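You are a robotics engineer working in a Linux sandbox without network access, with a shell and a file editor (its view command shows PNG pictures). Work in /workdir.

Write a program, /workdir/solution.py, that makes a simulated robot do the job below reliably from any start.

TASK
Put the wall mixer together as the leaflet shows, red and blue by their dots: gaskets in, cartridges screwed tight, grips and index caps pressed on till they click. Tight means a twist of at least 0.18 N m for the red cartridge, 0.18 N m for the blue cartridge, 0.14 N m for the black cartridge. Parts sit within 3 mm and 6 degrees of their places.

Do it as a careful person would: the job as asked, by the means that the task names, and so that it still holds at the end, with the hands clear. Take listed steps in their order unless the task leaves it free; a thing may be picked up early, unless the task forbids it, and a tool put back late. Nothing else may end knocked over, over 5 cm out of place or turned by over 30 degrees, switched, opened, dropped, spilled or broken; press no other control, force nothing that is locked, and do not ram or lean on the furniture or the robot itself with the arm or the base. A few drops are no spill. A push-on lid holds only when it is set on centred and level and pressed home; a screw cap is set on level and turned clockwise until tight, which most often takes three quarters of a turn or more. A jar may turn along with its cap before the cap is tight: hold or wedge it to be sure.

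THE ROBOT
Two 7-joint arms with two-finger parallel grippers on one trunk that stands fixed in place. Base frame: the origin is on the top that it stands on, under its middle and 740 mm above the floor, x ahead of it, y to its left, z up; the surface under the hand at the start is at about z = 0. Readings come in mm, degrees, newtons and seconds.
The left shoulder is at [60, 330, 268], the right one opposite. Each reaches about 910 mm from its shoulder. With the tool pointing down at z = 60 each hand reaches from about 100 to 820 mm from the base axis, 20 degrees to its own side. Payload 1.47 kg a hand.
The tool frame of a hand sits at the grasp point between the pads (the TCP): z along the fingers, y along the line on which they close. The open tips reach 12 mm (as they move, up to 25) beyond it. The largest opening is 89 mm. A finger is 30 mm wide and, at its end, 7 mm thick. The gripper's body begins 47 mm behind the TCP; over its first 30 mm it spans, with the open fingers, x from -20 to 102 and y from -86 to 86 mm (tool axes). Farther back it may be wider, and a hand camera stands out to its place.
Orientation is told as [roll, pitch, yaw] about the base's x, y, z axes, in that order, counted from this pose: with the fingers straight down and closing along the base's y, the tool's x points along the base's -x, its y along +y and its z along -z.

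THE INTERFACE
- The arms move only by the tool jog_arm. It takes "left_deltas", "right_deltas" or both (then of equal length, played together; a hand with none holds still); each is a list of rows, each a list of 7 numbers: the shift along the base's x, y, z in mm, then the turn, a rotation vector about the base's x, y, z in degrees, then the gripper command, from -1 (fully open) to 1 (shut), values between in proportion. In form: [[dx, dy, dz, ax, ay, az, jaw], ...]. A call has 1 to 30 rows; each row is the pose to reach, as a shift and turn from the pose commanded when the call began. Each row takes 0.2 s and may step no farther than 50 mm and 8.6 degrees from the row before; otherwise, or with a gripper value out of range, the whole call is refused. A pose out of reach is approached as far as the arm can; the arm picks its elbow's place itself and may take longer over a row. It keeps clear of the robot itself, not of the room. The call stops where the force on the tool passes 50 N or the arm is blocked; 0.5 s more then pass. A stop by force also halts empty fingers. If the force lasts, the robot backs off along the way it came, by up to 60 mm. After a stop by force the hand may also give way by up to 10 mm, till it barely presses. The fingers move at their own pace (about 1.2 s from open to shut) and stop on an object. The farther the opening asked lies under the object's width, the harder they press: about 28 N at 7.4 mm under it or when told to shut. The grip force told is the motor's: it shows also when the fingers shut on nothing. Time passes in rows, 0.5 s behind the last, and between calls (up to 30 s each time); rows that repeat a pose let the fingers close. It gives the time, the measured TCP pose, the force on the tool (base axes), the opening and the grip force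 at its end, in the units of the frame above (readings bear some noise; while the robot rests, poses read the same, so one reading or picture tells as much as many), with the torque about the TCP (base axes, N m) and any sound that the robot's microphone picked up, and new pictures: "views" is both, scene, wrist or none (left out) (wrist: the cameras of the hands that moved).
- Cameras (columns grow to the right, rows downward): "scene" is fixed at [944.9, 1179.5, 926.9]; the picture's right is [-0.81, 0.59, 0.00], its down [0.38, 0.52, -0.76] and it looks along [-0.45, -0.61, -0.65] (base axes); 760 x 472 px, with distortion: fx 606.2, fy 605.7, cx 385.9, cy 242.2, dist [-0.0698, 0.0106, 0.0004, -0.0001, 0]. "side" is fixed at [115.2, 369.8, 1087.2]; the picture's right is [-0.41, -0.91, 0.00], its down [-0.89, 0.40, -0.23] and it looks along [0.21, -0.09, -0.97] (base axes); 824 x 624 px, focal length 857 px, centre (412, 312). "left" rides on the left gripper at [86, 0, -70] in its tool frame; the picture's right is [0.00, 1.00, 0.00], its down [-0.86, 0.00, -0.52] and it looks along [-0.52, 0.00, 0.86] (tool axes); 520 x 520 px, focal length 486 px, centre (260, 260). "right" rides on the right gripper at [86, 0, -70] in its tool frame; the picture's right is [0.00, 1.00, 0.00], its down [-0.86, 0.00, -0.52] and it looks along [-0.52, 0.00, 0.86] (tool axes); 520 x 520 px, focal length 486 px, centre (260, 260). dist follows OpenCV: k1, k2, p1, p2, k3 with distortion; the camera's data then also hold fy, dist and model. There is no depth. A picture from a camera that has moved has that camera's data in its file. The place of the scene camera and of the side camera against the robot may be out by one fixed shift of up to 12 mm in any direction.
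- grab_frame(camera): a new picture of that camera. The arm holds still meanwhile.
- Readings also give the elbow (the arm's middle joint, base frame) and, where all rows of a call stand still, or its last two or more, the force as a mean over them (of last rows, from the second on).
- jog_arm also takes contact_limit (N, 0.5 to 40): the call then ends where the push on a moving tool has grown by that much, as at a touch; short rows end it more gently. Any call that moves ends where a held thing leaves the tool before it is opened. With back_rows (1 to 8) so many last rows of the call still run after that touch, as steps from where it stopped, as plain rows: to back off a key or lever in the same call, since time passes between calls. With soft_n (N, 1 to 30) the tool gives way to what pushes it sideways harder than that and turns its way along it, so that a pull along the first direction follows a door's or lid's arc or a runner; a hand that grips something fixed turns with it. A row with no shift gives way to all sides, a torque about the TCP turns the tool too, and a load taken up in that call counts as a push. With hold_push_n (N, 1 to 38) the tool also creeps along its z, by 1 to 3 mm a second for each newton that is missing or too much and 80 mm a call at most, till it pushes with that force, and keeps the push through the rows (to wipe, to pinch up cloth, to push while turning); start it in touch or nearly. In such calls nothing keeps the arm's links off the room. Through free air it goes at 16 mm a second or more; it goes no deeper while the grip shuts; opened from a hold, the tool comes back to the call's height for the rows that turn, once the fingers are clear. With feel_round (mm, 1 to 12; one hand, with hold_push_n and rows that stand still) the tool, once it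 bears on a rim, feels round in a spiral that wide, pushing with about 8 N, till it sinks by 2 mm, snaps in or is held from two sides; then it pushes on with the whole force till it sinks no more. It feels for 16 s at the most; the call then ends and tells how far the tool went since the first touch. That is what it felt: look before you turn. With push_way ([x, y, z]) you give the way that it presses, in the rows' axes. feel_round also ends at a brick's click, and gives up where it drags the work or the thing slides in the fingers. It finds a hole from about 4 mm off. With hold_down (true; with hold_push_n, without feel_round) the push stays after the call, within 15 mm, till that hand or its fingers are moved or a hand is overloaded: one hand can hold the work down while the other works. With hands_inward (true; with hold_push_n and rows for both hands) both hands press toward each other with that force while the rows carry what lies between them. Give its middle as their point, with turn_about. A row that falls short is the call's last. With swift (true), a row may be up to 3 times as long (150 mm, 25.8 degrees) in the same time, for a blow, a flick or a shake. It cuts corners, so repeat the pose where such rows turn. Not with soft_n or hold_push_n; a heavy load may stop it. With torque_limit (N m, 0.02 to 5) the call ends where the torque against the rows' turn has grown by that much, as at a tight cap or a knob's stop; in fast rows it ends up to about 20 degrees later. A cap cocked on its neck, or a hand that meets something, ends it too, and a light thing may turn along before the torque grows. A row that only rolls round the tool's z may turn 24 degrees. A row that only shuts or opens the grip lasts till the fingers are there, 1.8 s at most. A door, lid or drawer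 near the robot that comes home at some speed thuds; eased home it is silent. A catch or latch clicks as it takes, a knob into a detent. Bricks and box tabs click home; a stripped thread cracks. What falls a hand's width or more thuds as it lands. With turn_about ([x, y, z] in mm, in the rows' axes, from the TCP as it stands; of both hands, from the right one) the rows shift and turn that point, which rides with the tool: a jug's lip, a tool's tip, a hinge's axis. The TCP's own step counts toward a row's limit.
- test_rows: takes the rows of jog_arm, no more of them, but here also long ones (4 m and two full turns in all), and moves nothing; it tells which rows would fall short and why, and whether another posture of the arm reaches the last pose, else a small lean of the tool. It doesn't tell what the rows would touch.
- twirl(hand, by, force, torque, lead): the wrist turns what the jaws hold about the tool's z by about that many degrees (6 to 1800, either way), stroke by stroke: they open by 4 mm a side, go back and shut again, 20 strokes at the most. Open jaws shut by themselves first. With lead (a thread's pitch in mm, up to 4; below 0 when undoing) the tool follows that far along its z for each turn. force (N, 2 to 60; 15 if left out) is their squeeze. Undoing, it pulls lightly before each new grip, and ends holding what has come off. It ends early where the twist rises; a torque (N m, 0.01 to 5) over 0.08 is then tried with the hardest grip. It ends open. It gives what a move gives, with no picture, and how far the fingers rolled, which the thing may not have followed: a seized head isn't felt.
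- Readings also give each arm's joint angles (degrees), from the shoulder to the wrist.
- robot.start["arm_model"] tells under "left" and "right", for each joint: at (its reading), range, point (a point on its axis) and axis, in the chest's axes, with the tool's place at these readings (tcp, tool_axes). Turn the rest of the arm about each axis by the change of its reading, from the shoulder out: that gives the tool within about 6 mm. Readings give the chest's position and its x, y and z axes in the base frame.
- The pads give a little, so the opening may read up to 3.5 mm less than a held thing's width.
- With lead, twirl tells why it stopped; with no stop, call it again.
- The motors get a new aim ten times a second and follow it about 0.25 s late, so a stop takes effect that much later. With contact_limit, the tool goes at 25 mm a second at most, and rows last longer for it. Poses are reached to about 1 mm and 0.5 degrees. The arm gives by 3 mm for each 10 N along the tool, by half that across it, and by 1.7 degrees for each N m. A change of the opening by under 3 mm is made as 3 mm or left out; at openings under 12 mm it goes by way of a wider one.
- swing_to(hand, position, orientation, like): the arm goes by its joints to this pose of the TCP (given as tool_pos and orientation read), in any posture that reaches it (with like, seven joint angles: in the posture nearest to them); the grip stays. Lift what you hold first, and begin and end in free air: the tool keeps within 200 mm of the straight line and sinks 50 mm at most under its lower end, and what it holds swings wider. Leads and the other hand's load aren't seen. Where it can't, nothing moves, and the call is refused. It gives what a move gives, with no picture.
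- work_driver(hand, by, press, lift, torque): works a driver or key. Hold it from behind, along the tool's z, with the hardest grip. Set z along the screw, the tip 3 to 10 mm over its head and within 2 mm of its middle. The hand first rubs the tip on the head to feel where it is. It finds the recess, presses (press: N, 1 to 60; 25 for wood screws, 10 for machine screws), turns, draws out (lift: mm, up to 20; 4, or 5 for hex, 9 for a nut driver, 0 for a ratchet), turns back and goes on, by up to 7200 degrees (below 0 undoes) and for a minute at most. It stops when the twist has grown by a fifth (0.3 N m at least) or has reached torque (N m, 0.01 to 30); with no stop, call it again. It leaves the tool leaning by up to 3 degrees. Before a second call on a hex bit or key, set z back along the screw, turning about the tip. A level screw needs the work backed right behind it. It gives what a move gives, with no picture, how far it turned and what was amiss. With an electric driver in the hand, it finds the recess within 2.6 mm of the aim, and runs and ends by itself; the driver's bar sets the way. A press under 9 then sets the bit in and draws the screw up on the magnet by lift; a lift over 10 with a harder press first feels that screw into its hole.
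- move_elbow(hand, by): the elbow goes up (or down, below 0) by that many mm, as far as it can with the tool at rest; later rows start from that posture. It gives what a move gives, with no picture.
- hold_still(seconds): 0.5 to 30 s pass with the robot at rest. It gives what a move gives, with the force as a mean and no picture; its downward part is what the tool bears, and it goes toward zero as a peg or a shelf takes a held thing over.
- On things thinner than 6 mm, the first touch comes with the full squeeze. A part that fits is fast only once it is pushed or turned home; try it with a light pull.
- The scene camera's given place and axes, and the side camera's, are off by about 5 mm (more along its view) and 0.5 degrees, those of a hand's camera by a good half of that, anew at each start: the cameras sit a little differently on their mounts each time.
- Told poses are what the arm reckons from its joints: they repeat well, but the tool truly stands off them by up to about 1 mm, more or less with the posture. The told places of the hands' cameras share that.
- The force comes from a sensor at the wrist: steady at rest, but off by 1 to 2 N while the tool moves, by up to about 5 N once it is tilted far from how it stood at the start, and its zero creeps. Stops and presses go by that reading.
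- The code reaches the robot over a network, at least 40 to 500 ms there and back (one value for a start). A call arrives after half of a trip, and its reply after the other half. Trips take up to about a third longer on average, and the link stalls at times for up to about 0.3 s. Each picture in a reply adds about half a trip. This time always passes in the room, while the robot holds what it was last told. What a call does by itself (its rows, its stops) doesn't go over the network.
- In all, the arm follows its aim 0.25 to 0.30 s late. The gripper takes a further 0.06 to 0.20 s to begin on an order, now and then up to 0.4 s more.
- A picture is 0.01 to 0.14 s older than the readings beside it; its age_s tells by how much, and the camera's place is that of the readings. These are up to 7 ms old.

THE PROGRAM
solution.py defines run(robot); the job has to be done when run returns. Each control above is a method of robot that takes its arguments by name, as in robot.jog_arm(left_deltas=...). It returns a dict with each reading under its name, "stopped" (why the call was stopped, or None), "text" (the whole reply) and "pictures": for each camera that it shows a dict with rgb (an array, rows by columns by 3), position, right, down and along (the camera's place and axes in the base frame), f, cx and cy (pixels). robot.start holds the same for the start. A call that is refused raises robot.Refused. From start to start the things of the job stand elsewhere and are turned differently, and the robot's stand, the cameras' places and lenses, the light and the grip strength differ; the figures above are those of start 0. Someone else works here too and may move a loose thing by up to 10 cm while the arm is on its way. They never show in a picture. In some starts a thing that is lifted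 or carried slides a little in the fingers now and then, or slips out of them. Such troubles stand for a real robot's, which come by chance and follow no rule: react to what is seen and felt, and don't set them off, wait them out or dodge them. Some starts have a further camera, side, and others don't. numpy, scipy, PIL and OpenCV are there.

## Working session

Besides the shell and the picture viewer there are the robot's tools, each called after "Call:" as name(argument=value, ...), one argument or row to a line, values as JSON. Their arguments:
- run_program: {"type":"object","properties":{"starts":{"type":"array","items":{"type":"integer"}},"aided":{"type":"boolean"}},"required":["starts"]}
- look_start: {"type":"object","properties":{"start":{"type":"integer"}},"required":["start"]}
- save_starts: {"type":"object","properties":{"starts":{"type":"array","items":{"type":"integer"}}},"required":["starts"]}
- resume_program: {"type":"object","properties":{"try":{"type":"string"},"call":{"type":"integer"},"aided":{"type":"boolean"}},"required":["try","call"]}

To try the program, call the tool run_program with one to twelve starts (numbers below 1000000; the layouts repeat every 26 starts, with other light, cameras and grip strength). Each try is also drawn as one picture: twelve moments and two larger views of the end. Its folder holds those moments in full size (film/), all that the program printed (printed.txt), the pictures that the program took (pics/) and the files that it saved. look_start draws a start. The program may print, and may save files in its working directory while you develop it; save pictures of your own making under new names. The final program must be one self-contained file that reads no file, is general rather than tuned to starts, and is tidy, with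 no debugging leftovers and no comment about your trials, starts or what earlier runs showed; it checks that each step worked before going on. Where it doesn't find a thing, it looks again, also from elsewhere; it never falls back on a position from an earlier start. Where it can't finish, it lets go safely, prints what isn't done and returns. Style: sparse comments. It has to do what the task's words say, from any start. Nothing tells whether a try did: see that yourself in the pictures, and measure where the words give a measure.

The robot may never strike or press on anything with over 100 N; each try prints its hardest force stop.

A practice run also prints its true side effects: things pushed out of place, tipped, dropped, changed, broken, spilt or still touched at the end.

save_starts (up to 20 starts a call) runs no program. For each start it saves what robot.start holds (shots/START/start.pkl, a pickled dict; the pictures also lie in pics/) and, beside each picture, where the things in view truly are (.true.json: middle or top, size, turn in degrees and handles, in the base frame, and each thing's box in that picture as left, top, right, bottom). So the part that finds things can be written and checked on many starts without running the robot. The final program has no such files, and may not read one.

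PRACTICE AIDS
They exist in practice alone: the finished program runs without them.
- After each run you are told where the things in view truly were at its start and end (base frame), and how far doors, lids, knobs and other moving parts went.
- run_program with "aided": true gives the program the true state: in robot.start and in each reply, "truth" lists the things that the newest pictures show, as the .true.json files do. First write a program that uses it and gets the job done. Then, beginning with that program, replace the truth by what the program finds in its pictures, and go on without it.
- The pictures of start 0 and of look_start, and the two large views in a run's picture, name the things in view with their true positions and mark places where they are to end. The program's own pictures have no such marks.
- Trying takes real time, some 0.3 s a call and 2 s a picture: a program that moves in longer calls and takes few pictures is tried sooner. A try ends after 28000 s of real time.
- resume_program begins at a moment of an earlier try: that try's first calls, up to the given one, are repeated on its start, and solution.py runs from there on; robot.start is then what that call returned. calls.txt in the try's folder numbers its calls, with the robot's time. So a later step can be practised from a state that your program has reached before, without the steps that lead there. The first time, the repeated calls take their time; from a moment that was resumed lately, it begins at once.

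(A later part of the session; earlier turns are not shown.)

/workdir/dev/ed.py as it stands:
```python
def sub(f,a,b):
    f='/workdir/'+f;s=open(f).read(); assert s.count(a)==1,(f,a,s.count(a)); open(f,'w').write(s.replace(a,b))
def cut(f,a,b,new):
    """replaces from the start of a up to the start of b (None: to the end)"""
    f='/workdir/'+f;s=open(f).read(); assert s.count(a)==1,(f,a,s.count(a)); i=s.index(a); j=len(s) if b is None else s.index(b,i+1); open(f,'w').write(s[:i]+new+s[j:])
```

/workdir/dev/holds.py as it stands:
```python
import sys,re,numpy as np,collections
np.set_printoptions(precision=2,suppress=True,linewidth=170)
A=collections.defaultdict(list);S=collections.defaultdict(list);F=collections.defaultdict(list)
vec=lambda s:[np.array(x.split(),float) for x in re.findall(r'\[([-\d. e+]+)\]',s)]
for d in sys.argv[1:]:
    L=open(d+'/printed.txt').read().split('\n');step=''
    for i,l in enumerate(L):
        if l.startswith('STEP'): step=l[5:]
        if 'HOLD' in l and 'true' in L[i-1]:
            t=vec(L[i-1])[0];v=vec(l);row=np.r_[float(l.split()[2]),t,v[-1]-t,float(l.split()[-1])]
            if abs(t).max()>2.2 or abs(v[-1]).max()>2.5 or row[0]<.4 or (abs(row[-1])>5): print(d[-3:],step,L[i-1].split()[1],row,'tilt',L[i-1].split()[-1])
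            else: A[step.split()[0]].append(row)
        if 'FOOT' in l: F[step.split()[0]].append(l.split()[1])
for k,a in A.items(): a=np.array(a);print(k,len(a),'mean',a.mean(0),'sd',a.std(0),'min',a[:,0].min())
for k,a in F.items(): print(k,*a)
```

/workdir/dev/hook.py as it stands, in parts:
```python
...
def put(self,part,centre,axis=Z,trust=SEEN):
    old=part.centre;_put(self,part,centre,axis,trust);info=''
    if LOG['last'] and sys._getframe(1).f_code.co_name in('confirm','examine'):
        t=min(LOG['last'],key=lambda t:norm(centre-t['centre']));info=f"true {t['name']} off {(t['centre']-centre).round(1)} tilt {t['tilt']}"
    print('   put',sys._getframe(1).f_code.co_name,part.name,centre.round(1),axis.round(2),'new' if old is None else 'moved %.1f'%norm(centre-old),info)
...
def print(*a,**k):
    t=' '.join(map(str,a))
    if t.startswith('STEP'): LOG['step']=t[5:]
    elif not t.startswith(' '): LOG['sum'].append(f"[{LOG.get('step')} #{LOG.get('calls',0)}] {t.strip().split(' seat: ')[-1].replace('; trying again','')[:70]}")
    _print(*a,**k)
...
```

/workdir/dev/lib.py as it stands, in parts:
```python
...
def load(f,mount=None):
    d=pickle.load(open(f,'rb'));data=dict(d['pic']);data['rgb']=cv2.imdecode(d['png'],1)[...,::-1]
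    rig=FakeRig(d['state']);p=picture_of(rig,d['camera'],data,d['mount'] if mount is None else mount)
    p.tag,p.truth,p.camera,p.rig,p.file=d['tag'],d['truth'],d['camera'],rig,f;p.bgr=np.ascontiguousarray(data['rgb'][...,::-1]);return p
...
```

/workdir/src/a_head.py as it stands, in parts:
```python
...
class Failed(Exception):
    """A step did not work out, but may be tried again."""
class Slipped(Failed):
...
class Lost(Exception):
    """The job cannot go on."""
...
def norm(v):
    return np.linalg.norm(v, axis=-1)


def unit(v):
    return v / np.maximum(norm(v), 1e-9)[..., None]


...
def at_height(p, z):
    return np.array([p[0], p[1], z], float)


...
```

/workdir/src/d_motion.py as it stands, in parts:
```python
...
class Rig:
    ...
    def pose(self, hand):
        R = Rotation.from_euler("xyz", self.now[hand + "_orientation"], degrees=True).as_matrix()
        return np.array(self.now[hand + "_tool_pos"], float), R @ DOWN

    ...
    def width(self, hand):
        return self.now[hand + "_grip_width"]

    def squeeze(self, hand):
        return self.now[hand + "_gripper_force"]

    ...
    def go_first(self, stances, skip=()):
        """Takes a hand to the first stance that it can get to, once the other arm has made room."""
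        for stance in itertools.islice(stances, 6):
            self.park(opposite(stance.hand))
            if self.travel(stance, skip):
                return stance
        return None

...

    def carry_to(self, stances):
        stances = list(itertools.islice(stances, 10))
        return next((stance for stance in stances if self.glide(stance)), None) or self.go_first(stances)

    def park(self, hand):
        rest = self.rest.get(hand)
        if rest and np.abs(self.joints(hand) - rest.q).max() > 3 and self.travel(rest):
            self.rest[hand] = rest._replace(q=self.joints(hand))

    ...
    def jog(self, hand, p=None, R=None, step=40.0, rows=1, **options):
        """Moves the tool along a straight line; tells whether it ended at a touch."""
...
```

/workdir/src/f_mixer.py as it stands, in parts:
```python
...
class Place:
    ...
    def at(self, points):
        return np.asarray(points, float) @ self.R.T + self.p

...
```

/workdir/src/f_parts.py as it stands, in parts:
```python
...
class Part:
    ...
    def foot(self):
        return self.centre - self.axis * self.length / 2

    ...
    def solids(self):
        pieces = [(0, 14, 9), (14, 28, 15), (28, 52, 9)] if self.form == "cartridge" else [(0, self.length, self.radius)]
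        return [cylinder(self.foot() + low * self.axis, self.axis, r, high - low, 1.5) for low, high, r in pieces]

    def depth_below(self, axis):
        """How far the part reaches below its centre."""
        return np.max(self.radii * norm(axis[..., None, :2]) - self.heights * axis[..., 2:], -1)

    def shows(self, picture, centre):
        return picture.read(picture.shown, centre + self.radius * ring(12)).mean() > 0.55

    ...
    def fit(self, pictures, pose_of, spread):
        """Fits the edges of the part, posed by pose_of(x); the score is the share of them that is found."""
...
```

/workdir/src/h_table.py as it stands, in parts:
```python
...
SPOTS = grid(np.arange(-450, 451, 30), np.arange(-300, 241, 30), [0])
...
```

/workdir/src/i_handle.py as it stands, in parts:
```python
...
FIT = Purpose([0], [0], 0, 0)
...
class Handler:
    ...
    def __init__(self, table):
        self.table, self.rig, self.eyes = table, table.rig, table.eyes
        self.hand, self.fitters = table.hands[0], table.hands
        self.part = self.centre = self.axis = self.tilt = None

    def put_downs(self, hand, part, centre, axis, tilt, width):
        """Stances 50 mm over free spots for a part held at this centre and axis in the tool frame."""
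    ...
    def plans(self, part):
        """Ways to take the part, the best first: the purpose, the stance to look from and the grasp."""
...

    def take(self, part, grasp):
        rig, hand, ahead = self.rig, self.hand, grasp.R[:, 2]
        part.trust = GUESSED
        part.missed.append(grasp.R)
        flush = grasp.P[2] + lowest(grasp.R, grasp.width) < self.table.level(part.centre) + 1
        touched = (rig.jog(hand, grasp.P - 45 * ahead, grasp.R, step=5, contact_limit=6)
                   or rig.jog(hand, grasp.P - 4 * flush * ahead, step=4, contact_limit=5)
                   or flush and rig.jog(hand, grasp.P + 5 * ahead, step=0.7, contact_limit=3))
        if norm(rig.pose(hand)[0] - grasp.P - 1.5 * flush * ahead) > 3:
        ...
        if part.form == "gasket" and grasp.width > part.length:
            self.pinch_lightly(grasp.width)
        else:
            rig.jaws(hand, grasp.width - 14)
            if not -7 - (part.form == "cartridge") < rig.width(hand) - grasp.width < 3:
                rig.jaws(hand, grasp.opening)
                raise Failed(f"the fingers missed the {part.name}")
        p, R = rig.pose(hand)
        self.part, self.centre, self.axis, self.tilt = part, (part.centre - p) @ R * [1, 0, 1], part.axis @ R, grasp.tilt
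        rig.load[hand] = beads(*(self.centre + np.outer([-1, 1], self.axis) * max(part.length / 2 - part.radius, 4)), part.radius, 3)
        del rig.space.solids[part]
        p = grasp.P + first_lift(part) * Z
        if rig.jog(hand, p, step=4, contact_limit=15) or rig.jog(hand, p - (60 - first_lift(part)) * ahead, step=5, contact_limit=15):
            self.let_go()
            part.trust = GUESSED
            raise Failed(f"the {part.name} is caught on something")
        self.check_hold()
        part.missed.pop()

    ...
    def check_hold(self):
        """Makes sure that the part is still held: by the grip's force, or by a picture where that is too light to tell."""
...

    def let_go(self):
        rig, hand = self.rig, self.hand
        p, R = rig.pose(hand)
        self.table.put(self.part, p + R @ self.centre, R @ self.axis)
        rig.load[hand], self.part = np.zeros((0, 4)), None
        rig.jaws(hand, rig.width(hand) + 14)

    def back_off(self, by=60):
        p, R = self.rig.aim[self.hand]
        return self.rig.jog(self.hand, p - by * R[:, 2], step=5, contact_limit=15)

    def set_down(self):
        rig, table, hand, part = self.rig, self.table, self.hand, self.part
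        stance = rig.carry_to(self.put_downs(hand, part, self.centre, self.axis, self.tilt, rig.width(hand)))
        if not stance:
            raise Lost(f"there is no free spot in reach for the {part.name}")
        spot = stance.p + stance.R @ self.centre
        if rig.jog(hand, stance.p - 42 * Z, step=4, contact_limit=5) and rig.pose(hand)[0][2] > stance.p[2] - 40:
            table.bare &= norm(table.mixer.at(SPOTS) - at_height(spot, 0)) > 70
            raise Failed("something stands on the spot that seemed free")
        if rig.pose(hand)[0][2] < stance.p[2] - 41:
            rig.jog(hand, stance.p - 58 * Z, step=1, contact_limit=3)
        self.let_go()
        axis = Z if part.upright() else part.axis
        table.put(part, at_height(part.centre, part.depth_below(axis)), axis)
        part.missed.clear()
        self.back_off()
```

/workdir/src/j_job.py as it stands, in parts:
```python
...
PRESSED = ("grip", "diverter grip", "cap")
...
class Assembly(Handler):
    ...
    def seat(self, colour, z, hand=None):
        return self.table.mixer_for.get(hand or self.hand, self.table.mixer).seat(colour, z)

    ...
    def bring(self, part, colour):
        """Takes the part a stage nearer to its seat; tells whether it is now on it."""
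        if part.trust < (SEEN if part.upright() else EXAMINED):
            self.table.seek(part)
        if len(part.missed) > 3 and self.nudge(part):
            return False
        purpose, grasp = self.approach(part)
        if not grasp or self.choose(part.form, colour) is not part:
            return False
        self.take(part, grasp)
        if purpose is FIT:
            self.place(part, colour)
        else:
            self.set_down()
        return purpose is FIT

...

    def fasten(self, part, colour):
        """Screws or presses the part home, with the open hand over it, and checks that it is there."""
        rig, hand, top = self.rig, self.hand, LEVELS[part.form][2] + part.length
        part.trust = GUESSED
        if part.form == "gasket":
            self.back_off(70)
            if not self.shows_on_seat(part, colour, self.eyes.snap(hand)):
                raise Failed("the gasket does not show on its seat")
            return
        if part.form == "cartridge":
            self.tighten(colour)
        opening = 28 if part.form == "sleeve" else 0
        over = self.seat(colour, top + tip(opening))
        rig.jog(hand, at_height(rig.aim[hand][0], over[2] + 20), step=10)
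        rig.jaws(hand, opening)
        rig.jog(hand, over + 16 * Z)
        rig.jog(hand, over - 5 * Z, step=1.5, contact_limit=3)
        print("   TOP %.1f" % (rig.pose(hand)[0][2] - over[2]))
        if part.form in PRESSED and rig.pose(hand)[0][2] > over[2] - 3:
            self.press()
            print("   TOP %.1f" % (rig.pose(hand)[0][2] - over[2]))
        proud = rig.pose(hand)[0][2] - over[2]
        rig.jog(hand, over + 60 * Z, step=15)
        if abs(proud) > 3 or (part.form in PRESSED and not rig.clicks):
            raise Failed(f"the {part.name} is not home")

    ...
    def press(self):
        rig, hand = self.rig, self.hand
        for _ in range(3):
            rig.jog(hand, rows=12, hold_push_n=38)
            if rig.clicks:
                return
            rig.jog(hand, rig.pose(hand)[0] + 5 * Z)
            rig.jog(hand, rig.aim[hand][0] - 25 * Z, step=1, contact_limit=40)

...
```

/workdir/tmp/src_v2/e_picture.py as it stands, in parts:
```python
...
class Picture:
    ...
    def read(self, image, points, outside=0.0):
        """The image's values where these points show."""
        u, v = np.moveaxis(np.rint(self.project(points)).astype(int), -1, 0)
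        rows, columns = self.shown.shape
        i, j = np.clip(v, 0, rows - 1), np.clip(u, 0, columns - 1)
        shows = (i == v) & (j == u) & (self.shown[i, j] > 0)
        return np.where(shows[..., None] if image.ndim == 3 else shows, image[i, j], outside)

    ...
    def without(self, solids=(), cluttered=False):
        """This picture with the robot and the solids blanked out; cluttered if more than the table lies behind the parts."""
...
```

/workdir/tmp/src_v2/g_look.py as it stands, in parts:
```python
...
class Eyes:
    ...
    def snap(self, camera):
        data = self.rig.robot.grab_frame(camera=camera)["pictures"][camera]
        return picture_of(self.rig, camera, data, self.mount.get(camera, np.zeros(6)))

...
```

```bash
cd /workdir && PYTHONPATH=dev python3 - <<'E'
from ed import *
sub('src/j_job.py','rows=12, hold_push_n=38)','rows=12, hold_push_n=38, soft_n=3)')
E
grep -l HOLD runs/*/printed.txt | xargs -n1 dirname | tr '\n' ' '; python3 dev/holds.py $(grep -l HOLD runs/02[5-7]*/printed.txt | xargs -n1 dirname) | cut -c1-220; grep -n -A22 "def check_hold" tmp/src_v2/*.py | cut -d- -f3- | head -40
```

```text
runs/022_start0 runs/026_start1 runs/026_start2 runs/026_start3 runs/026_start4 runs/026_start5 runs/026_start6 runs/026_start7 runs/026_start8 runs/027_start10 runs/027_start11 runs/027_start12 runs/027_start13 runs/027_start14 runs/027_start15 runs/027_start9 rt2 sleeve black 0 117 [ 0.89 -0.6   0.1   0.1  -4.38 -0.83  3.56 -2.6 ] tilt 0
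rt3 cartridge red 0 36 [ 0.65 -1.1  -0.1   3.    0.83 -0.08  0.53 -9.8 ] tilt 100
rt3 cap red 0 78 [ 0.86 -1.5   0.5   0.5   0.02 -0.45  1.84 -6.1 ] tilt 0
rt3 cap blue 0 82 [ 0.95 -0.3  -0.   -0.7  -0.27  0.21  1.54 -5.1 ] tilt 0
rt6 cap red 0 95 [ 0.95  0.6   0.8  -0.4  -2.85 -0.11  2.68 -9.4 ] tilt 0
rt7 cap red 0 79 [ 0.45 -0.1   0.3   0.4  -3.23  0.9   3.9  -6.5 ] tilt 0
gasket 44 mean [ 0.98 -0.05  0.14  0.12 -0.08 -0.25  0.22 -1.24] sd [0.04 0.71 0.48 0.5  0.67 0.48 0.44 0.21] min 0.71
cartridge 64 mean [ 0.8  -0.14  0.09  0.21 -0.6  -0.22  0.93  0.37] sd [0.1  0.6  0.53 0.5  0.77 0.59 0.57 0.81] min 0.5
sleeve 64 mean [ 0.74  0.07  0.12 -0.05 -0.09 -0.1   0.21  0.18] sd [0.13 0.57 0.51 0.33 0.88 0.53 0.69 0.58] min 0.43
grip 35 mean [ 0.74  0.23  0.03  0.02  0.8  -0.1  -1.65  0.94] sd [0.08 0.82 0.46 0.29 0.79 0.45 0.31 0.38] min 0.48
diverter 18 mean [ 0.85  0.21  0.02 -0.01 -0.11 -0.11 -0.34  0.17] sd [0.07 0.64 0.46 0.29 0.62 0.48 0.36 0.55] min 0.71
cap 33 mean [ 0.89  0.5   0.05 -0.18 -0.75 -0.08  0.45 -0.41] sd [0.08 0.63 0.56 0.6  0.63 0.68 0.84 1.69] min 0.64
gasket 99.5 98.5 98.3 97.4 98.5 98.5 97.3 98.3 98.0 98.2 97.4 98.2
cartridge 97.1 91.7 96.2 89.4 91.3 91.7 90.4 91.7 91.7 90.3 91.7 91.4 91.4 90.8 96.2 91.0 91.4 90.9 96.9 91.4 91.6 90.5 91.7
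diverter 122.5 97.6 122.2 118.6 126.9 126.6 122.0 118.1 126.9 126.9 126.8 125.3 126.9 127.0
grip 140.6 131.1 127.7 127.8 136.1 127.2 128.2 128.1 127.8 127.7 135.6 127.5 127.6 127.6 127.3 127.7 127.7 127.5 127.8 135.9 127.5 127.8 127.7
cap 148.1 99.1 154.8 150.4 151.8 149.9 151.7 151.5 151.8 152.1 154.4 152.1 148.3 118.1 154.3 149.5 151.6 151.5 154.7 151.3 151.9 150.6 155.2 151.4 147.5 130.9 153.2 153.7
sleeve 88.1 87.9 87.8 88.0 87.8 87.5 87.9 88.0 88.0 88.2 87.9 87.8 88.1 88.3 87.9 96.1 87.0 87.8 95.6 85.5 88.2 88.2 87.7
tmp/src_v2/i_handle.py:155:    def check_hold(self):
        """Looks how the part sits in the fingers."""
        picture, (p, R) = self.eyes.snap(self.hand).without(), self.rig.pose(self.hand)

        def pose_of(x):
            return p + R @ (self.centre + [x[0], x[3], x[1]]), R @ turn(Y, x[2]) @ self.axis

        match = self.part.match(picture, p + R @ self.centre, [R @ self.axis], 8)
        fitted = self.part.fit([picture], pose_of, np.array([3, 3, 5, 0.5]))
        print("   HOLD %.2f %.2f" % (match.score, fitted.score), self.centre.round(1), ((match.centre - p) @ R - self.centre).round(1),
              ((fitted.centre - p) @ R - self.centre).round(2), "%.1f" % np.degrees(np.cross(self.axis, fitted.axis @ R)[1]))
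        if not self.gripping() or (self.part.form == "gasket" and fitted.score < 0.4):
            raise Failed(f"the {self.part.name} is not in the fingers")

    def gripping(self):
        return self.part.form == "gasket" or self.rig.squeeze(self.hand) > 5

    def let_go(self, spare=14):
        rig, hand = self.rig, self.hand
        p, R = rig.pose(hand)
        self.table.put(self.part, p + R @ self.centre, R @ self.axis)
        rig.load[hand], self.part = np.zeros((0, 4)), None
        rig.jaws(hand, rig.width(hand) + spare)
```

```bash
cd /workdir && PYTHONPATH=dev python3 - <<'E'
from ed import *
f='src/i_handle.py'
s=open(f).read()
s=s[:s.index('    def set_down(self):')]+'''    def easier_after(self, stance):
        """Tells whether the held part, set down under this stance, can be taken a stage farther."""
        rig, part = self.rig, self.part
        load, rig.load[self.hand] = rig.load[self.hand], np.zeros((0, 4))
        self.table.put(part, *part.resting(stance.p + stance.R @ self.centre, stance.R @ self.axis))
        plan = next(self.plans(part), None)
        rig.load[self.hand] = load
        del rig.space.solids[part]
        return plan and (plan[0] is FIT or plan[0].cost < self.purpose.cost)

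    def set_down(self):
        def helps(stance):
            if stance.index not in verdicts and len(verdicts) < 12:
                verdicts[stance.index] = self.easier_after(stance)
            return verdicts.get(stance.index)

        rig, table, hand, part, verdicts = self.rig, self.table, self.hand, self.part, {}
        stances = list(itertools.islice(self.put_downs(hand, part, self.centre, self.axis, self.tilt, rig.width(hand)), 60))
        stance = rig.carry_to(filter(helps, stances)) or rig.carry_to(stances)
        if not stance:
            raise Lost(f"there is no free spot in reach for the {part.name}")
        if not rig.jog(hand, stance.p - 42 * Z, step=4, contact_limit=5):
            rig.jog(hand, stance.p - 58 * Z, step=1, contact_limit=3)
        elif rig.pose(hand)[0][2] > stance.p[2] - 34:
            table.bare &= norm(table.mixer.at(SPOTS) - at_height(stance.p + stance.R @ self.centre, 0)) > 70
            raise Failed("something stands on the spot that seemed free")
        self.let_go()
        table.put(part, *part.resting(part.centre, part.axis))
        part.missed.clear()
        self.back_off()
'''
open(f,'w').write(s)
sub(f,"self.part = self.centre = self.axis = self.tilt = None","self.part = self.purpose = self.centre = self.axis = self.tilt = None")
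sub(f,"    def take(self, part, grasp):","    def take(self, part, purpose, grasp):")
sub(f,'''        self.part, self.centre, self.axis, self.tilt = part, (part.centre - p) @ R * [1, 0, 1], part.axis @ R, grasp.tilt
''','''        self.part, self.purpose, self.tilt = part, purpose, grasp.tilt
        self.centre, self.axis = (part.centre - p) @ R * [1, 0, 1], part.axis @ R
''')
cut(f,'    def check_hold(self):','    def let_go(self):','''    def check_hold(self, look=False):
        """Makes sure that the part is still held; a picture tells where it sits in the fingers."""
        rig, part = self.rig, self.part
        firm = rig.squeeze(self.hand) > 5 and rig.width(self.hand) > 2
        if look or part.form == "gasket":
            picture, (p, R) = self.eyes.snap(self.hand).without(), rig.pose(self.hand)
            fits = [part.fit([picture], lambda x: (p + R @ (self.centre + x) - slide * Z, R @ self.axis), np.array([3, 0.5, 2]))
                    for slide in range(0, 13 if look else 1, 3)]
            fitted = max(fits, key=lambda sighting: sighting.score)
            if fitted.score > 0.5:
                self.centre = (fitted.centre - p) @ R * [1, 0, 1]
                return
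        if not firm:
            raise Slipped()

''')
sub('src/f_parts.py','''    def shows(self, picture, centre):''','''    def resting(self, centre, axis):
        """The pose that the part takes on the table when it is let go in this one."""
        axes = unit(axis + np.outer(np.arange(-0.2, 0.21, 0.02), Z))
        axis = Z if axis[2] > 0.995 else axes[self.depth_below(axes).argmin()]
        return at_height(centre, self.depth_below(axis)), axis

    def shows(self, picture, centre):''')
cut('src/d_motion.py','    def carry_to(self, stances):','    def park(self','''    def carry_to(self, stances):
        low, high = itertools.tee(itertools.islice(stances, 10))
        return next(filter(self.glide, low), None) or self.go_first(high)

''')
f='src/j_job.py'
sub(f,"self.take(part, grasp)","self.take(part, purpose, grasp)")
cut(f,'''        self.check_hold()
        p = self.seat(colour, part.length / 2)''','    def fasten(self','''        for again in (False, True):
            self.check_hold(look=again)
            p = self.seat(colour, part.length / 2) - stance.R @ self.centre
            if not rig.jog(hand, p + (entry + 5) * Z, step=3, contact_limit=4):
                rig.jog(hand, p + (home - 3) * Z, step=0.7 if part.form == "gasket" else 1.5, contact_limit=3)
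            print("   FOOT %.1f" % foot())
            for radius in (3, 6):
                if part.form != "gasket" and (foot() > rest or (part.form in PRESSED and radius == 3)):
                    rig.jog(hand, rows=4, hold_push_n=16, feel_round=radius)
                    print("   FOOT %.1f" % foot())
            if foot() < rest or rig.clicks:
                self.let_go()
                return
            rig.jog(hand, stance.p, stance.R, step=4, contact_limit=15)
        raise Failed(f"the {part.name} does not go onto its seat")

''')
E
cat dev/ed.py; grep -n "def let_go" src/i_handle.py; grep -n "def fasten\|def park" src/*.py; ./build dev/hook.py
```

```text
def sub(f,a,b):
    f='/workdir/'+f;s=open(f).read(); assert s.count(a)==1,(f,a,s.count(a)); open(f,'w').write(s.replace(a,b))
def cut(f,a,b,new):
    """replaces from the start of a up to the start of b (None: to the end)"""
    f='/workdir/'+f;s=open(f).read(); assert s.count(a)==1,(f,a,s.count(a)); i=s.index(a); j=len(s) if b is None else s.index(b,i+1); open(f,'w').write(s[:i]+new+s[j:])
254:    def let_go(self):
src/d_motion.py:205:    def park(self, hand):
src/j_job.py:99:    def fasten(self, part, colour):
1874 solution.py
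```

Call:
run_program(
  starts=[2,5,7,8,9,10],
  aided=true,
)

```text
start 2: the program ran to its end; ended at 1170 s after 429 calls; force stops 0; side effects: none; picture: runs/034_start2/film.png
truly, at the start (base frame, mm): fibre gasket middle [660.0, -278.0, 20.0], turned 148.0 degrees; chrome sleeve middle [470.0, -167.0, 16.0], turned -6.0 degrees; fibre gasket middle [601.0, -241.0, 20.0], turned 148.0 degrees; chrome sleeve middle [405.0, 16.0, 16.0], turned -140.0 degrees; chrome sleeve middle [58.0, -176.0, 16.0], turned 146.0 degrees; red cartridge middle [544.0, -383.0, 15.0], turned -42.0 degrees; red banded grip middle [218.0, -82.0, 15.0], turned 124.0 degrees; red index cap middle [710.0, -479.0, 5.0], turned -38.0 degrees; blue cartridge middle [642.0, -523.0, 13.0], turned 177.0 degrees; blue banded grip middle [189.0, -277.0, 15.0], turned -25.0 degrees; blue index cap middle [667.0, -621.0, 5.0], turned 109.0 degrees; black cartridge middle [591.0, -428.0, 13.0], turned -10.0 degrees; black diverter grip middle [325.0, -86.0, 14.0], turned 172.0 degrees; wall mixer leaflet middle [317.0, -561.0, 133.0], turned 151.0 degrees; cartridge block middle [617.0, -281.0, 11.0], turned 148.0 degrees
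truly, at the end (base frame, mm): fibre gasket middle [444.0, -373.0, 98.0], turned 102.0 degrees; chrome sleeve middle [389.0, -317.0, 104.0], turned -6.0 degrees; fibre gasket middle [334.0, -263.0, 98.0], turned -165.0 degrees; chrome sleeve middle [334.0, -263.0, 104.0], turned 174.0 degrees; chrome sleeve middle [444.0, -373.0, 104.0], turned -4.0 degrees; red cartridge middle [444.0, -373.0, 112.0], turned -64.0 degrees; red banded grip middle [444.0, -373.0, 142.0], turned 91.0 degrees; red index cap middle [444.0, -373.0, 156.0], turned -98.0 degrees; blue cartridge middle [334.0, -263.0, 112.0], turned 148.0 degrees; blue banded grip middle [334.0, -263.0, 142.0], turned -11.0 degrees; blue index cap middle [334.0, -263.0, 156.0], turned -132.0 degrees; black cartridge middle [389.0, -318.0, 111.0], turned 135.0 degrees; black diverter grip middle [389.0, -318.0, 140.0], turned 157.0 degrees
                                                                                                                                                                                                                                                                                                                                                                                                                                                                                                                                                                                                                                                                                                                                                                                                                                                                                                                                                                                                                                                                                                                                                                                                                                                                                                                                                                                                                                                                                                                                            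                                                                                                                                                                                                                                                                                                                                                                                                                                                                                                                                                                                                                                                                                                                                                                                                                                                                                                                                                                               
SUMMARY t=1170 cpu=74 [gasket blue 0 #85] the fingers missed the gasket

start 5: the program ran to its end; ended at 1273 s after 435 calls; force stops 0; side effects: none; picture: runs/034_start5/film.png
truly, at the start (base frame, mm): fibre gasket middle [501.0, 575.0, 20.0], turned -126.0 degrees; chrome sleeve middle [268.0, 286.0, 16.0], turned -141.0 degrees; fibre gasket middle [461.0, 518.0, 20.0], turned -126.0 degrees; chrome sleeve middle [205.0, 20.0, 16.0], turned -133.0 degrees; chrome sleeve middle [204.0, 319.0, 16.0], turned 29.0 degrees; red cartridge middle [458.0, 399.0, 13.0], turned -66.0 degrees; red banded grip middle [200.0, -86.0, 15.0], turned -84.0 degrees; red index cap middle [638.0, 461.0, 5.0], turned 37.0 degrees; blue cartridge middle [600.0, 534.0, 14.0], turned 37.0 degrees; blue banded grip middle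 [307.0, 86.0, 15.0], turned -178.0 degrees; blue index cap middle [767.0, 457.0, 5.0], turned 157.0 degrees; black cartridge middle [598.0, 358.0, 13.0], turned -170.0 degrees; black diverter grip middle [109.0, 45.0, 14.0], turned 150.0 degrees; wall mixer leaflet middle [570.0, 30.0, 133.0], turned -126.0 degrees; cartridge block middle [502.0, 532.0, 11.0], turned -126.0 degrees
truly, at the end (base frame, mm): fibre gasket middle [444.0, 303.0, 98.0], turned -139.0 degrees; chrome sleeve middle [334.0, 193.0, 104.0], turned -156.0 degrees; fibre gasket middle [334.0, 192.0, 98.0], turned 161.0 degrees; chrome sleeve middle [390.0, 247.0, 104.0], turned -117.0 degrees; chrome sleeve middle [445.0, 302.0, 104.0], turned 29.0 degrees; red cartridge middle [444.0, 303.0, 112.0], turned 42.0 degrees; red banded grip middle [444.0, 303.0, 142.0], turned -41.0 degrees; red index cap middle [444.0, 303.0, 156.0], turned 51.0 degrees; blue cartridge middle [334.0, 192.0, 112.0], turned -72.0 degrees; blue banded grip middle [334.0, 192.0, 142.0], turned -177.0 degrees; blue index cap middle [334.0, 192.0, 156.0], turned 171.0 degrees; black cartridge middle [389.0, 247.0, 111.0], turned 1.0 degrees; black diverter grip middle [389.0, 247.0, 140.0], turned -165.0 degrees
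                                                                                                                                                                                                                                                                                                                                                                                                                                                                                                                                                                                                                                                                                                                                                                                                                                                                                                                                                                                                                                                                                                                                                                                                                                                                                                                                                                                                                                                                                                                                                                                                                                                                                                                                                                                                                                                                                                                                                                                                                                                                                                                                                                                                                                                                                                                                                                                                                                                                                                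                               
SUMMARY t=1273 cpu=78 [grip red 0 #320] the fingers missed the grip

start 7: the program ran to its end; ended at 947 s after 332 calls; force stops 0; side effects: none; picture: runs/034_start7/film.png
truly, at the start (base frame, mm): fibre gasket middle [487.0, 670.0, 20.0], turned -122.0 degrees; chrome sleeve middle [116.0, 476.0, 16.0], turned 130.0 degrees; fibre gasket middle [450.0, 611.0, 20.0], turned -122.0 degrees; chrome sleeve middle [189.0, 200.0, 16.0], turned -80.0 degrees; chrome sleeve middle [325.0, 448.0, 16.0], turned 43.0 degrees; red cartridge middle [484.0, 561.0, 32.0], turned -122.0 degrees; red banded grip middle [156.0, 123.0, 15.0], turned -153.0 degrees; red index cap middle [632.0, 737.0, 5.0], turned 153.0 degrees; blue cartridge middle [635.0, 549.0, 13.0], turned 136.0 degrees; blue banded grip middle [329.0, 155.0, 15.0], turned 11.0 degrees; blue index cap middle [673.0, 624.0, 5.0], turned 150.0 degrees; black cartridge middle [495.0, 433.0, 16.0], turned 8.0 degrees; black diverter grip middle [237.0, 89.0, 14.0], turned 71.0 degrees; cartridge block middle [491.0, 627.0, 11.0], turned -122.0 degrees; wall mixer leaflet middle [621.0, 183.0, 133.0], turned -146.0 degrees
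truly, at the end (base frame, mm): fibre gasket middle [444.0, 374.0, 98.0], turned 176.0 degrees; chrome sleeve middle [443.0, 373.0, 104.0], turned 145.0 degrees; fibre gasket middle [334.0, 263.0, 98.0], turned 147.0 degrees; chrome sleeve middle [335.0, 263.0, 104.0], turned -50.0 degrees; chrome sleeve middle [389.0, 317.0, 104.0], turned 24.0 degrees; red cartridge middle [444.0, 373.0, 112.0], turned -119.0 degrees; red banded grip middle [444.0, 373.0, 142.0], turned -48.0 degrees; red index cap middle [444.0, 373.0, 156.0], turned 61.0 degrees; blue cartridge middle [334.0, 263.0, 112.0], turned -86.0 degrees; blue banded grip middle [334.0, 263.0, 141.0], turned 26.0 degrees; blue index cap middle [334.0, 263.0, 156.0], turned 60.0 degrees; black cartridge middle [389.0, 318.0, 111.0], turned -91.0 degrees; black diverter grip middle [389.0, 318.0, 140.0], turned 116.0 degrees
                                                                                                                                                                                                                                                                                                                                                                                                                                                                                                                                                                                                                                                                                                                                                                                                                                                                                                                                                                                                                                                                                                                                                                                                                                                                                                                                                                                                                                                                                                                                                           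                                                                                                                                                                                                                                                                                                                                                                                                                                                                                                                                                                                                                                                                                                                                                                                                                                                                                                                                                                                                                  
SUMMARY t=947 cpu=47

start 8: the program ran to its end; ended at 1104 s after 396 calls; force stops 0; side effects: none; picture: runs/034_start8/film.png
truly, at the start (base frame, mm): fibre gasket middle [555.0, 586.0, 20.0], turned -118.0 degrees; chrome sleeve middle [326.0, -8.0, 16.0], turned 84.0 degrees; fibre gasket middle [522.0, 524.0, 20.0], turned -118.0 degrees; chrome sleeve middle [489.0, 194.0, 16.0], turned 5.0 degrees; chrome sleeve middle [155.0, 100.0, 16.0], turned 129.0 degrees; red cartridge middle [588.0, 299.0, 13.0], turned 84.0 degrees; red banded grip middle [158.0, 274.0, 15.0], turned -123.0 degrees; red index cap middle [512.0, 725.0, 5.0], turned -102.0 degrees; blue cartridge middle [629.0, 372.0, 13.0], turned 173.0 degrees; blue banded grip middle [303.0, 108.0,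 15.0], turned 47.0 degrees; blue index cap middle [710.0, 606.0, 5.0], turned -1.0 degrees; black cartridge middle [678.0, 479.0, 13.0], turned 179.0 degrees; black diverter grip middle [230.0, 179.0, 14.0], turned -42.0 degrees; cartridge block middle [561.0, 543.0, 11.0], turned -118.0 degrees; wall mixer leaflet middle [679.0, 128.0, 133.0], turned -124.0 degrees
truly, at the end (base frame, mm): fibre gasket middle [480.0, 338.0, 98.0], turned -163.0 degrees; chrome sleeve middle [425.0, 282.0, 104.0], turned 114.0 degrees; fibre gasket middle [370.0, 228.0, 98.0], turned 178.0 degrees; chrome sleeve middle [480.0, 338.0, 104.0], turned 35.0 degrees; chrome sleeve middle [370.0, 228.0, 104.0], turned 144.0 degrees; red cartridge middle [479.0, 338.0, 112.0], turned -51.0 degrees; red banded grip middle [479.0, 338.0, 142.0], turned -48.0 degrees; red index cap middle [479.0, 338.0, 156.0], turned -178.0 degrees; blue cartridge middle [369.0, 228.0, 112.0], turned -61.0 degrees; blue banded grip middle [369.0, 228.0, 142.0], turned 48.0 degrees; blue index cap middle [369.0, 228.0, 156.0], turned -137.0 degrees; black cartridge middle [424.0, 283.0, 111.0], turned -73.0 degrees; black diverter grip middle [424.0, 283.0, 140.0], turned 32.0 degrees
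                                                                                                                                                                                                                                                                                                                                                                                                                                                                                                                                                                                                                                                                                                                                                                                                                                                                                                                                                                                                                                                                                                                                                                                                                                                                                                                                                                                                                                                                                                                                                                                                                                                                                                                                                                                                                                                                                                                                                                                                                                                                                                                                                                                                                                                                                                                                                                                                                                                                                                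                  
SUMMARY t=1104 cpu=69 [cartridge red 1 #106] the part slipped out of the fingers

start 9: the program ran to its end; ended at 1583 s after 648 calls; force stops 0; side effects: none; picture: runs/034_start9/film.png
truly, at the start (base frame, mm): fibre gasket middle [120.0, -135.0, 20.0], turned -100.0 degrees; chrome sleeve middle [81.0, -465.0, 16.0], turned 65.0 degrees; fibre gasket middle [107.0, -203.0, 20.0], turned -100.0 degrees; chrome sleeve middle [202.0, -481.0, 16.0], turned -33.0 degrees; chrome sleeve middle [351.0, -575.0, 16.0], turned 22.0 degrees; red cartridge middle [378.0, -261.0, 16.0], turned 21.0 degrees; red banded grip middle [401.0, -718.0, 15.0], turned 137.0 degrees; red index cap middle [24.0, -82.0, 5.0], turned 47.0 degrees; blue cartridge middle [295.0, -157.0, 13.0], turned -126.0 degrees; blue banded grip middle [238.0, -557.0, 15.0], turned -140.0 degrees; blue index cap middle [238.0, -1.0, 5.0], turned 65.0 degrees; black cartridge middle [360.0, -154.0, 13.0], turned 98.0 degrees; black diverter grip middle [216.0, -635.0, 14.0], turned -121.0 degrees; cartridge block middle [139.0, -174.0, 11.0], turned -100.0 degrees
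truly, at the end (base frame, mm): chrome sleeve middle [299.0, -428.0, 104.0], turned 49.0 degrees; chrome sleeve middle [300.0, -351.0, 104.0], turned 42.0 degrees; chrome sleeve middle [300.0, -272.0, 104.0], turned 97.0 degrees; red cartridge middle [300.0, -272.0, 112.0], turned -78.0 degrees; red banded grip middle [300.0, -272.0, 142.0], turned -144.0 degrees; red index cap middle [300.0, -272.0, 156.0], turned 76.0 degrees; blue cartridge middle [300.0, -428.0, 112.0], turned 133.0 degrees; blue banded grip middle [300.0, -428.0, 142.0], turned -110.0 degrees; blue index cap middle [300.0, -428.0, 156.0], turned 47.0 degrees; black cartridge middle [300.0, -350.0, 111.0], turned -165.0 degrees; black diverter grip middle [300.0, -350.0, 140.0], turned -61.0 degrees
                                                                                                                                                                                                                                                                                                                                                                                                                                                                                                                                                                                                                                                                                                                                                                                                                                                                                                                                                                                                                                                                                                                                                                                                                                                                                                                                                                                                                                                                                                                                                                                                                                                                               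                                                                                                                                                                                                                                                                                                                                                                                                                                                                                                                            
SUMMARY t=1583 cpu=131 [gasket red 0 #49] the part slipped out of the fingers | [gasket blue 0 #96] the part slipped out of the fingers | [gasket blue 3 #160] the part slipped out of the fingers | [gasket blue 5 #179] the part slipped out of the fingers | [gasket blue 7 #212] the part slipped out of the fingers | [cartridge black 0 #351] the part slipped out of the fingers

start 10: the program ran to its end; ended at 1077 s after 421 calls; force stops 0; side effects: none; picture: runs/034_start10/film.png
truly, at the start (base frame, mm): fibre gasket middle [428.0, 586.0, 20.0], turned -152.0 degrees; chrome sleeve middle [238.0, 388.0, 16.0], turned 179.0 degrees; fibre gasket middle [367.0, 553.0, 20.0], turned -152.0 degrees; chrome sleeve middle [194.0, 107.0, 16.0], turned 46.0 degrees; chrome sleeve middle [102.0, -25.0, 16.0], turned -162.0 degrees; red cartridge middle [371.0, 493.0, 32.0], turned -152.0 degrees; red banded grip middle [191.0, -86.0, 15.0], turned 10.0 degrees; red index cap middle [472.0, 733.0, 5.0], turned 39.0 degrees; blue cartridge middle [614.0, 510.0, 13.0], turned 41.0 degrees; blue banded grip middle [130.0, 143.0, 15.0], turned -96.0 degrees; blue index cap middle [553.0, 630.0, 5.0], turned 132.0 degrees; black cartridge middle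 [454.0, 340.0, 13.0], turned 96.0 degrees; black diverter grip middle [265.0, -28.0, 14.0], turned -72.0 degrees; wall mixer leaflet middle [553.0, 121.0, 133.0], turned -121.0 degrees; cartridge block middle [410.0, 547.0, 11.0], turned -152.0 degrees
truly, at the end (base frame, mm): fibre gasket middle [263.0, 192.0, 98.0], turned 104.0 degrees; chrome sleeve middle [262.0, 192.0, 104.0], turned 141.0 degrees; fibre gasket middle [374.0, 303.0, 98.0], turned -171.0 degrees; chrome sleeve middle [319.0, 247.0, 104.0], turned 62.0 degrees; chrome sleeve middle [374.0, 303.0, 104.0], turned -132.0 degrees; red cartridge middle [373.0, 303.0, 112.0], turned -177.0 degrees; red banded grip middle [373.0, 303.0, 141.0], turned 56.0 degrees; red index cap middle [373.0, 303.0, 156.0], turned 8.0 degrees; blue banded grip middle [263.0, 192.0, 142.0], turned -126.0 degrees; blue index cap middle [263.0, 192.0, 156.0], turned -1.0 degrees; black cartridge middle [318.0, 247.0, 111.0], turned -61.0 degrees; black diverter grip middle [318.0, 247.0, 140.0], turned -80.0 degrees
                                                                                                                                                                                                                                                                                                                                                                                                                                                                                                                                                                                                                                                                                                                                                                                                                                                                                                                                                                                                                                                                                                                                                                                                                                                                                                                                                              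                                                                                                                                                                                                                                                                                                                                                                                                                                                                                                                                                                                                                                                                                                                                                                                                                                                                                                                                                                                                                                                                                                                                       
SUMMARY t=1077 cpu=66 [diverter grip black 0 #311] the fingers missed the black diverter grip
```

```bash
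cd /workdir; awk '/STEP gasket red 0/{f=1} f&&/STEP cartridge red 0/{exit} f' runs/034_start9/printed.txt | sed 's/, /,/g; s/^ *//' | grep -E "STEP|PLAN|slipp|left the|check_hold|fasten|SEATED|put (let_go|examine|recover)|FOOT" | cut -c1-200
```

```text
STEP gasket red 0
PLAN right fit pitch,bank [0. 0.] tilt 0.0 held [ 0.   0.  20.5] spare 8 cost 10 red 0 cpu 1.5
pic 17 check_hold true fibre gasket off [-0.9  0.5 60.5] tilt 0
gasket,red seat: the part slipped out of the fingers; trying again
STEP gasket red 1
put let_go gasket [ 107.6 -203.1   80.5] [ 0. -0.  1.] moved 60.5 
put recover gasket [ 107.6 -203.1   26.5] [0. 0. 1.] moved 54.0 
STEP gasket red 2
put examine gasket [ 107.  -203.5   20.3] [ 0.07 -0.02  1.  ] moved 6.3 true fibre gasket off [-0.  -0.5 -0.3] tilt 0
PLAN right fit pitch,bank [-2. -2.] tilt 0.0 held [-0.   0.  20.5] spare 8 cost 11 red 0 cpu 0.6
pic 22 check_hold true fibre gasket off [ 0.1 -0.  -0.4] tilt 0
pic 23 check_hold true fibre gasket off [-0.4  0.6 -0.7] tilt 3
FOOT 96.6
put let_go gasket [ 300.  -272.    98.6] [0. 0. 1.] moved 219.4 
pic 24 fasten fibre gasket [ 0.8  0.3 98. ] t0;
SEATED 0.71 0.85 [-1.1  0.9  2.6]
STEP gasket blue 0
PLAN right fit pitch,bank [0. 0.] tilt 0.0 held [ 0.   0.  20.5] spare 14 cost 4 red 0 cpu 0.7
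pic 26 check_hold true fibre gasket off [-0.3 -0.3  2.9] tilt 0
pic 27 check_hold true chrome sleeve off [-53.3 -97.3 104.8] tilt 0
gasket,blue seat: the part slipped out of the fingers; trying again
STEP gasket blue 1
put let_go gasket [ 299.1 -427.1  120.7] [-0.  0.  1.] moved 357.7 
put recover gasket [ 299.1 -427.1  100.7] [0. 0. 1.] moved 20.0 
SEATED 0.05 0.75 [-0.5  1.1 -1.9]
STEP gasket blue 2
put examine gasket [ 143.2 -106.7   14.9] [-0.44  0.1   0.89] moved 366.5 true fibre gasket off [0.8 0.7 0.1] tilt 35
PLAN right stand pitch,bank [18. -9.] tilt 52.5 held [-11.   -0.   23.1] spare 8 cost 219 red 0 cpu 0.6
pic 45 check_hold true fibre gasket off [-1.4  0.1  1.6] tilt 35
put let_go gasket [352.  -20.4   4.2] [-0.  0.  1.] moved 2.4 
STEP gasket blue 3
PLAN right fit pitch,bank [0. 0.] tilt 0.0 held [ 0.   0.  23.1] spare 14 cost -4 red 0 cpu 0.4
pic 47 check_hold true fibre gasket off [-0.5 -0.  60.4] tilt 0
gasket,blue seat: the part slipped out of the fingers; trying again
STEP gasket blue 4
put let_go gasket [352.3 -20.3  62.4] [-0. -0.  1.] moved 60.4 
put recover gasket [352.3 -20.3   2.4] [0. 0. 1.] moved 60.0 
STEP gasket blue 5
put examine gasket [352.5 -20.3   2. ] [0. 0. 1.] moved 0.5 true fibre gasket off [0.5 0.3 0. ] tilt 0
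PLAN right fit pitch,bank [0. 0.] tilt 0.0 held [ 0.   0.  23.1] spare 14 cost -4 red 0 cpu 0.4
pic 52 check_hold true fibre gasket off [-0.5 -0.9 59.8] tilt 0
gasket,blue seat: the part slipped out of the fingers; trying again
STEP gasket blue 6
put let_go gasket [353.  -19.8  61.8] [-0.  0.  1.] moved 59.8 
put recover gasket [353.  -19.8   3.8] [0. 0. 1.] moved 58.0 
STEP gasket blue 7
put examine gasket [352.1 -20.3   2. ] [0. 0. 1.] moved 2.1 true fibre gasket off [-0.1  0.3  0. ] tilt 0
PLAN right fit pitch,bank [0. 0.] tilt 0.0 held [ 0.   0.  23.1] spare 14 cost -4 red 0 cpu 0.4
pic 57 check_hold true fibre gasket off [-1.2  0.2 60.5] tilt 0
gasket,blue seat: the part slipped out of the fingers; trying again
STEP gasket blue 8
put let_go gasket [353.  -20.6  62.5] [-0. -0.  1.] moved 60.5 
put recover gasket [353.  -20.6   2.5] [0. 0. 1.] moved 60.0 
STEP gasket blue 9
put examine gasket [352.  -20.3   2. ] [0. 0. 1.] moved 1.1 true fibre gasket off [-0.   0.3  0. ] tilt 0
PLAN right fit pitch,bank [0. 0.] tilt 0.0 held [ 0.   0.  23.1] spare 14 cost 1 red 0 cpu 0.4
pic 62 check_hold true fibre gasket off [-0.1  0.6 -0.4] tilt 0
pic 63 check_hold true fibre gasket off [-1.7  0.5  0.9] tilt 0
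FOOT 98.0
put let_go gasket [ 299.3 -427.8  100. ] [ 0. -0.  1.] moved 422.8 
pic 64 fasten fibre gasket [ 0.9  0.3 98. ] t0;
SEATED 0.71 0.97 [0.2 0.9 0.9]
```

```bash
cd /workdir && dev/show 034_start2 'STEP gasket blue 0' 'STEP gasket blue 1' 130 | awk 'NR<9 || NR%2==1' | head -30
```

```text
STEP gasket blue 0
#51 93 swing r [598.4,-241.5,111.2] [0,0,45] q [10,22,-1,108,1,50,144]  dq 1 F [-0.2,0.0,0.3] w 45.6 0.1  
#52 95 j r [598.4,-240.2,110.1] [0,0,45] F [0.0,0.5,0.5] w 45.6 0.0  
put confirm gasket [ 600.  -240.8   20. ] [0. 0. 1.] moved 1.6 true fibre gasket off [ 1.  -0.2  0. ] tilt 0
PLAN right fit pitch,bank [0. 0.] tilt 0.0 held [ 0.   0.  20.5] spare 14 cost 0 red 0 cpu 0.6
#54 97 j r [599.8,-240.4,85.3] [0,0,45] F [-0.1,0.6,0.0] w 45.6 0.1 c6 
#55 100 j r [600.1,-240.3,40.6] [0,0,45] F [0.3,0.5,0.3] w 45.6 0.0 c5 
#56 101 j r [600.1,-240.3,40.6] [0,0,45] F [0.2,0.6,0.3] w 31.7 0.0  
#57 102 j r [600.2,-240.3,40.5] [0,0,45] F [0.3,0.5,0.7] w 36.8 0.0  
#59 105 j r [600.2,-240.3,40.6] [0,0,45] F [0.7,0.7,0.5] w 36.8 0.1  
#61 107 j r [600.2,-240.3,40.6] [0,0,45] F [0.3,0.5,0.4] w 36.8 0.0  
#63 109 j r [600.2,-240.3,40.6] [0,0,45] F [0.3,0.4,0.5] w 36.0 0.0  
#65 112 j r [600.2,-240.3,40.6] [0,0,45] F [0.2,0.8,0.4] w 36.0 0.1  
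#67 114 j r [600.2,-240.3,40.6] [0,0,45] F [-0.2,0.6,0.5] w 36.0 0.0  
#69 116 j r [600.2,-240.3,40.6] [0,0,45] F [0.2,0.4,0.4] w 36.0 0.1  
#71 119 j r [600.2,-240.3,40.6] [0,0,45] F [0.0,0.4,0.4] w 36.0 0.0  
#73 121 j r [600.2,-240.3,40.6] [0,0,45] F [-0.1,0.8,0.1] w 36.0 0.1  
#75 124 j r [600.2,-240.3,40.5] [0,0,45] F [0.0,0.6,0.3] w 36.0 0.0  
#77 126 j r [600.2,-240.3,40.5] [0,0,45] F [0.0,0.3,0.4] w 36.0 0.1  
#79 128 j r [600.2,-240.3,40.5] [0,0,45] F [0.1,0.9,0.6] w 36.0 0.1  
#81 131 j r [600.2,-240.3,40.5] [0,0,45] F [0.2,0.6,0.4] w 36.0 0.1  
#83 133 j r [600.2,-240.3,40.5] [0,0,45] F [0.2,0.6,0.4] w 36.0 0.1  
#85 135 j r [600.2,-240.3,40.5] [0,0,45] F [0.2,0.5,0.3] w 36.0 0.1  
```

```bash
cd /workdir && cat > dev/pinch.py <<'E'
import sys,re,glob
for d in sys.argv[1:]:
    L=open(d+'/printed.txt').read().split('\n');step=''
    for i,l in enumerate(L):
        if l.startswith('STEP'): step=l[5:]
        if 'PLAN' in l and step.startswith('gasket'):
            seq=[];j=i+1;after=[];res=[]
            while j<len(L) and not L[j].startswith('STEP') and 'let_go' not in L[j]:
                m=re.search(r' w ([\d.]+) ([\d.-]+) (\{)?',L[j])
                if m and not m[3] and float(m[1])<34 and not after: seq.append(f'{m[1]}/{m[2]}')
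                elif m and seq and float(m[1])<34: after.append(m[2])
                if 'check_hold' in L[j]: res.append(re.search(r'off \[(.*)\]',L[j])[1].split()[-1])
                j+=1
            print(d[5:],step[7:],' '.join(seq[-6:]),'->',' '.join(after[:4]),'| dz',*res)
E
python3 dev/pinch.py runs/028* runs/032* runs/034*; cat dev/gask.py | head -20
```

```text
028_start1 red 0 32.0/0.8 -> 0.2 0.1 0.7 0.0 | dz 0.3 0.8
028_start1 blue 0 32.0/0.0 32.0/0.0 32.0/1.7 32.0/0.2 32.0/2.7 32.0/0.5 -> 0.3 0.7 0.7 0.5 | dz 0. 1.2
028_start13 red 0 31.9/0.0 31.6/1.1 -> 0.8 0.9 1.0 1.2 | dz 1.4 -0.2
028_start13 blue 0 31.6/0.2 31.6/0.0 31.6/0.1 31.6/1.5 -> 0.9 0.0 | dz 60.7
028_start13 blue 2 31.9/0.4 -> 0.2 0.3 0.3 0.4 | dz -0.2
import sys,re
for d in sys.argv[1:]:
    L=open(d+'/printed.txt').read().split('STEP cartridge')[0].split('STEP ')[1:]
    for blk in L:
        ls=blk.split('\n');out=[d[-2:],ls[0]]
        for l in ls[1:]:
            m=re.search(r'(jog_a|swing) . \[.*?, ([-\d.]+)\] .* w ([\d.]+) ([\d.]+)',l)
            if m and float(m[3])<34: out.append(f'{m[1][0]}{float(m[2]):.0f}:{m[3]}/{m[4]}')
            m=re.search(r'check_hold true (.*) off (.*)',l)
            if m: out.append(re.sub(' +',' ',m[2]))
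            if 'HOLD' in l: out.append('H'+l.split()[2])
            if 'FOOT' in l: out.append(l.strip())
            if 'FAILED' in l: out.append('FAILED');break
        print(*out)Traceback (most recent call last):
  File "/workdir/dev/pinch.py", line 12, in <module>
    if 'check_hold' in L[j]: res.append(re.search(r'off \[(.*)\]',L[j])[1].split()[-1])
                                        ~~~~~~~~~~~~~~~~~~~~~~~~~~~~~~~^^^
TypeError: 'NoneType' object is not subscriptable
```

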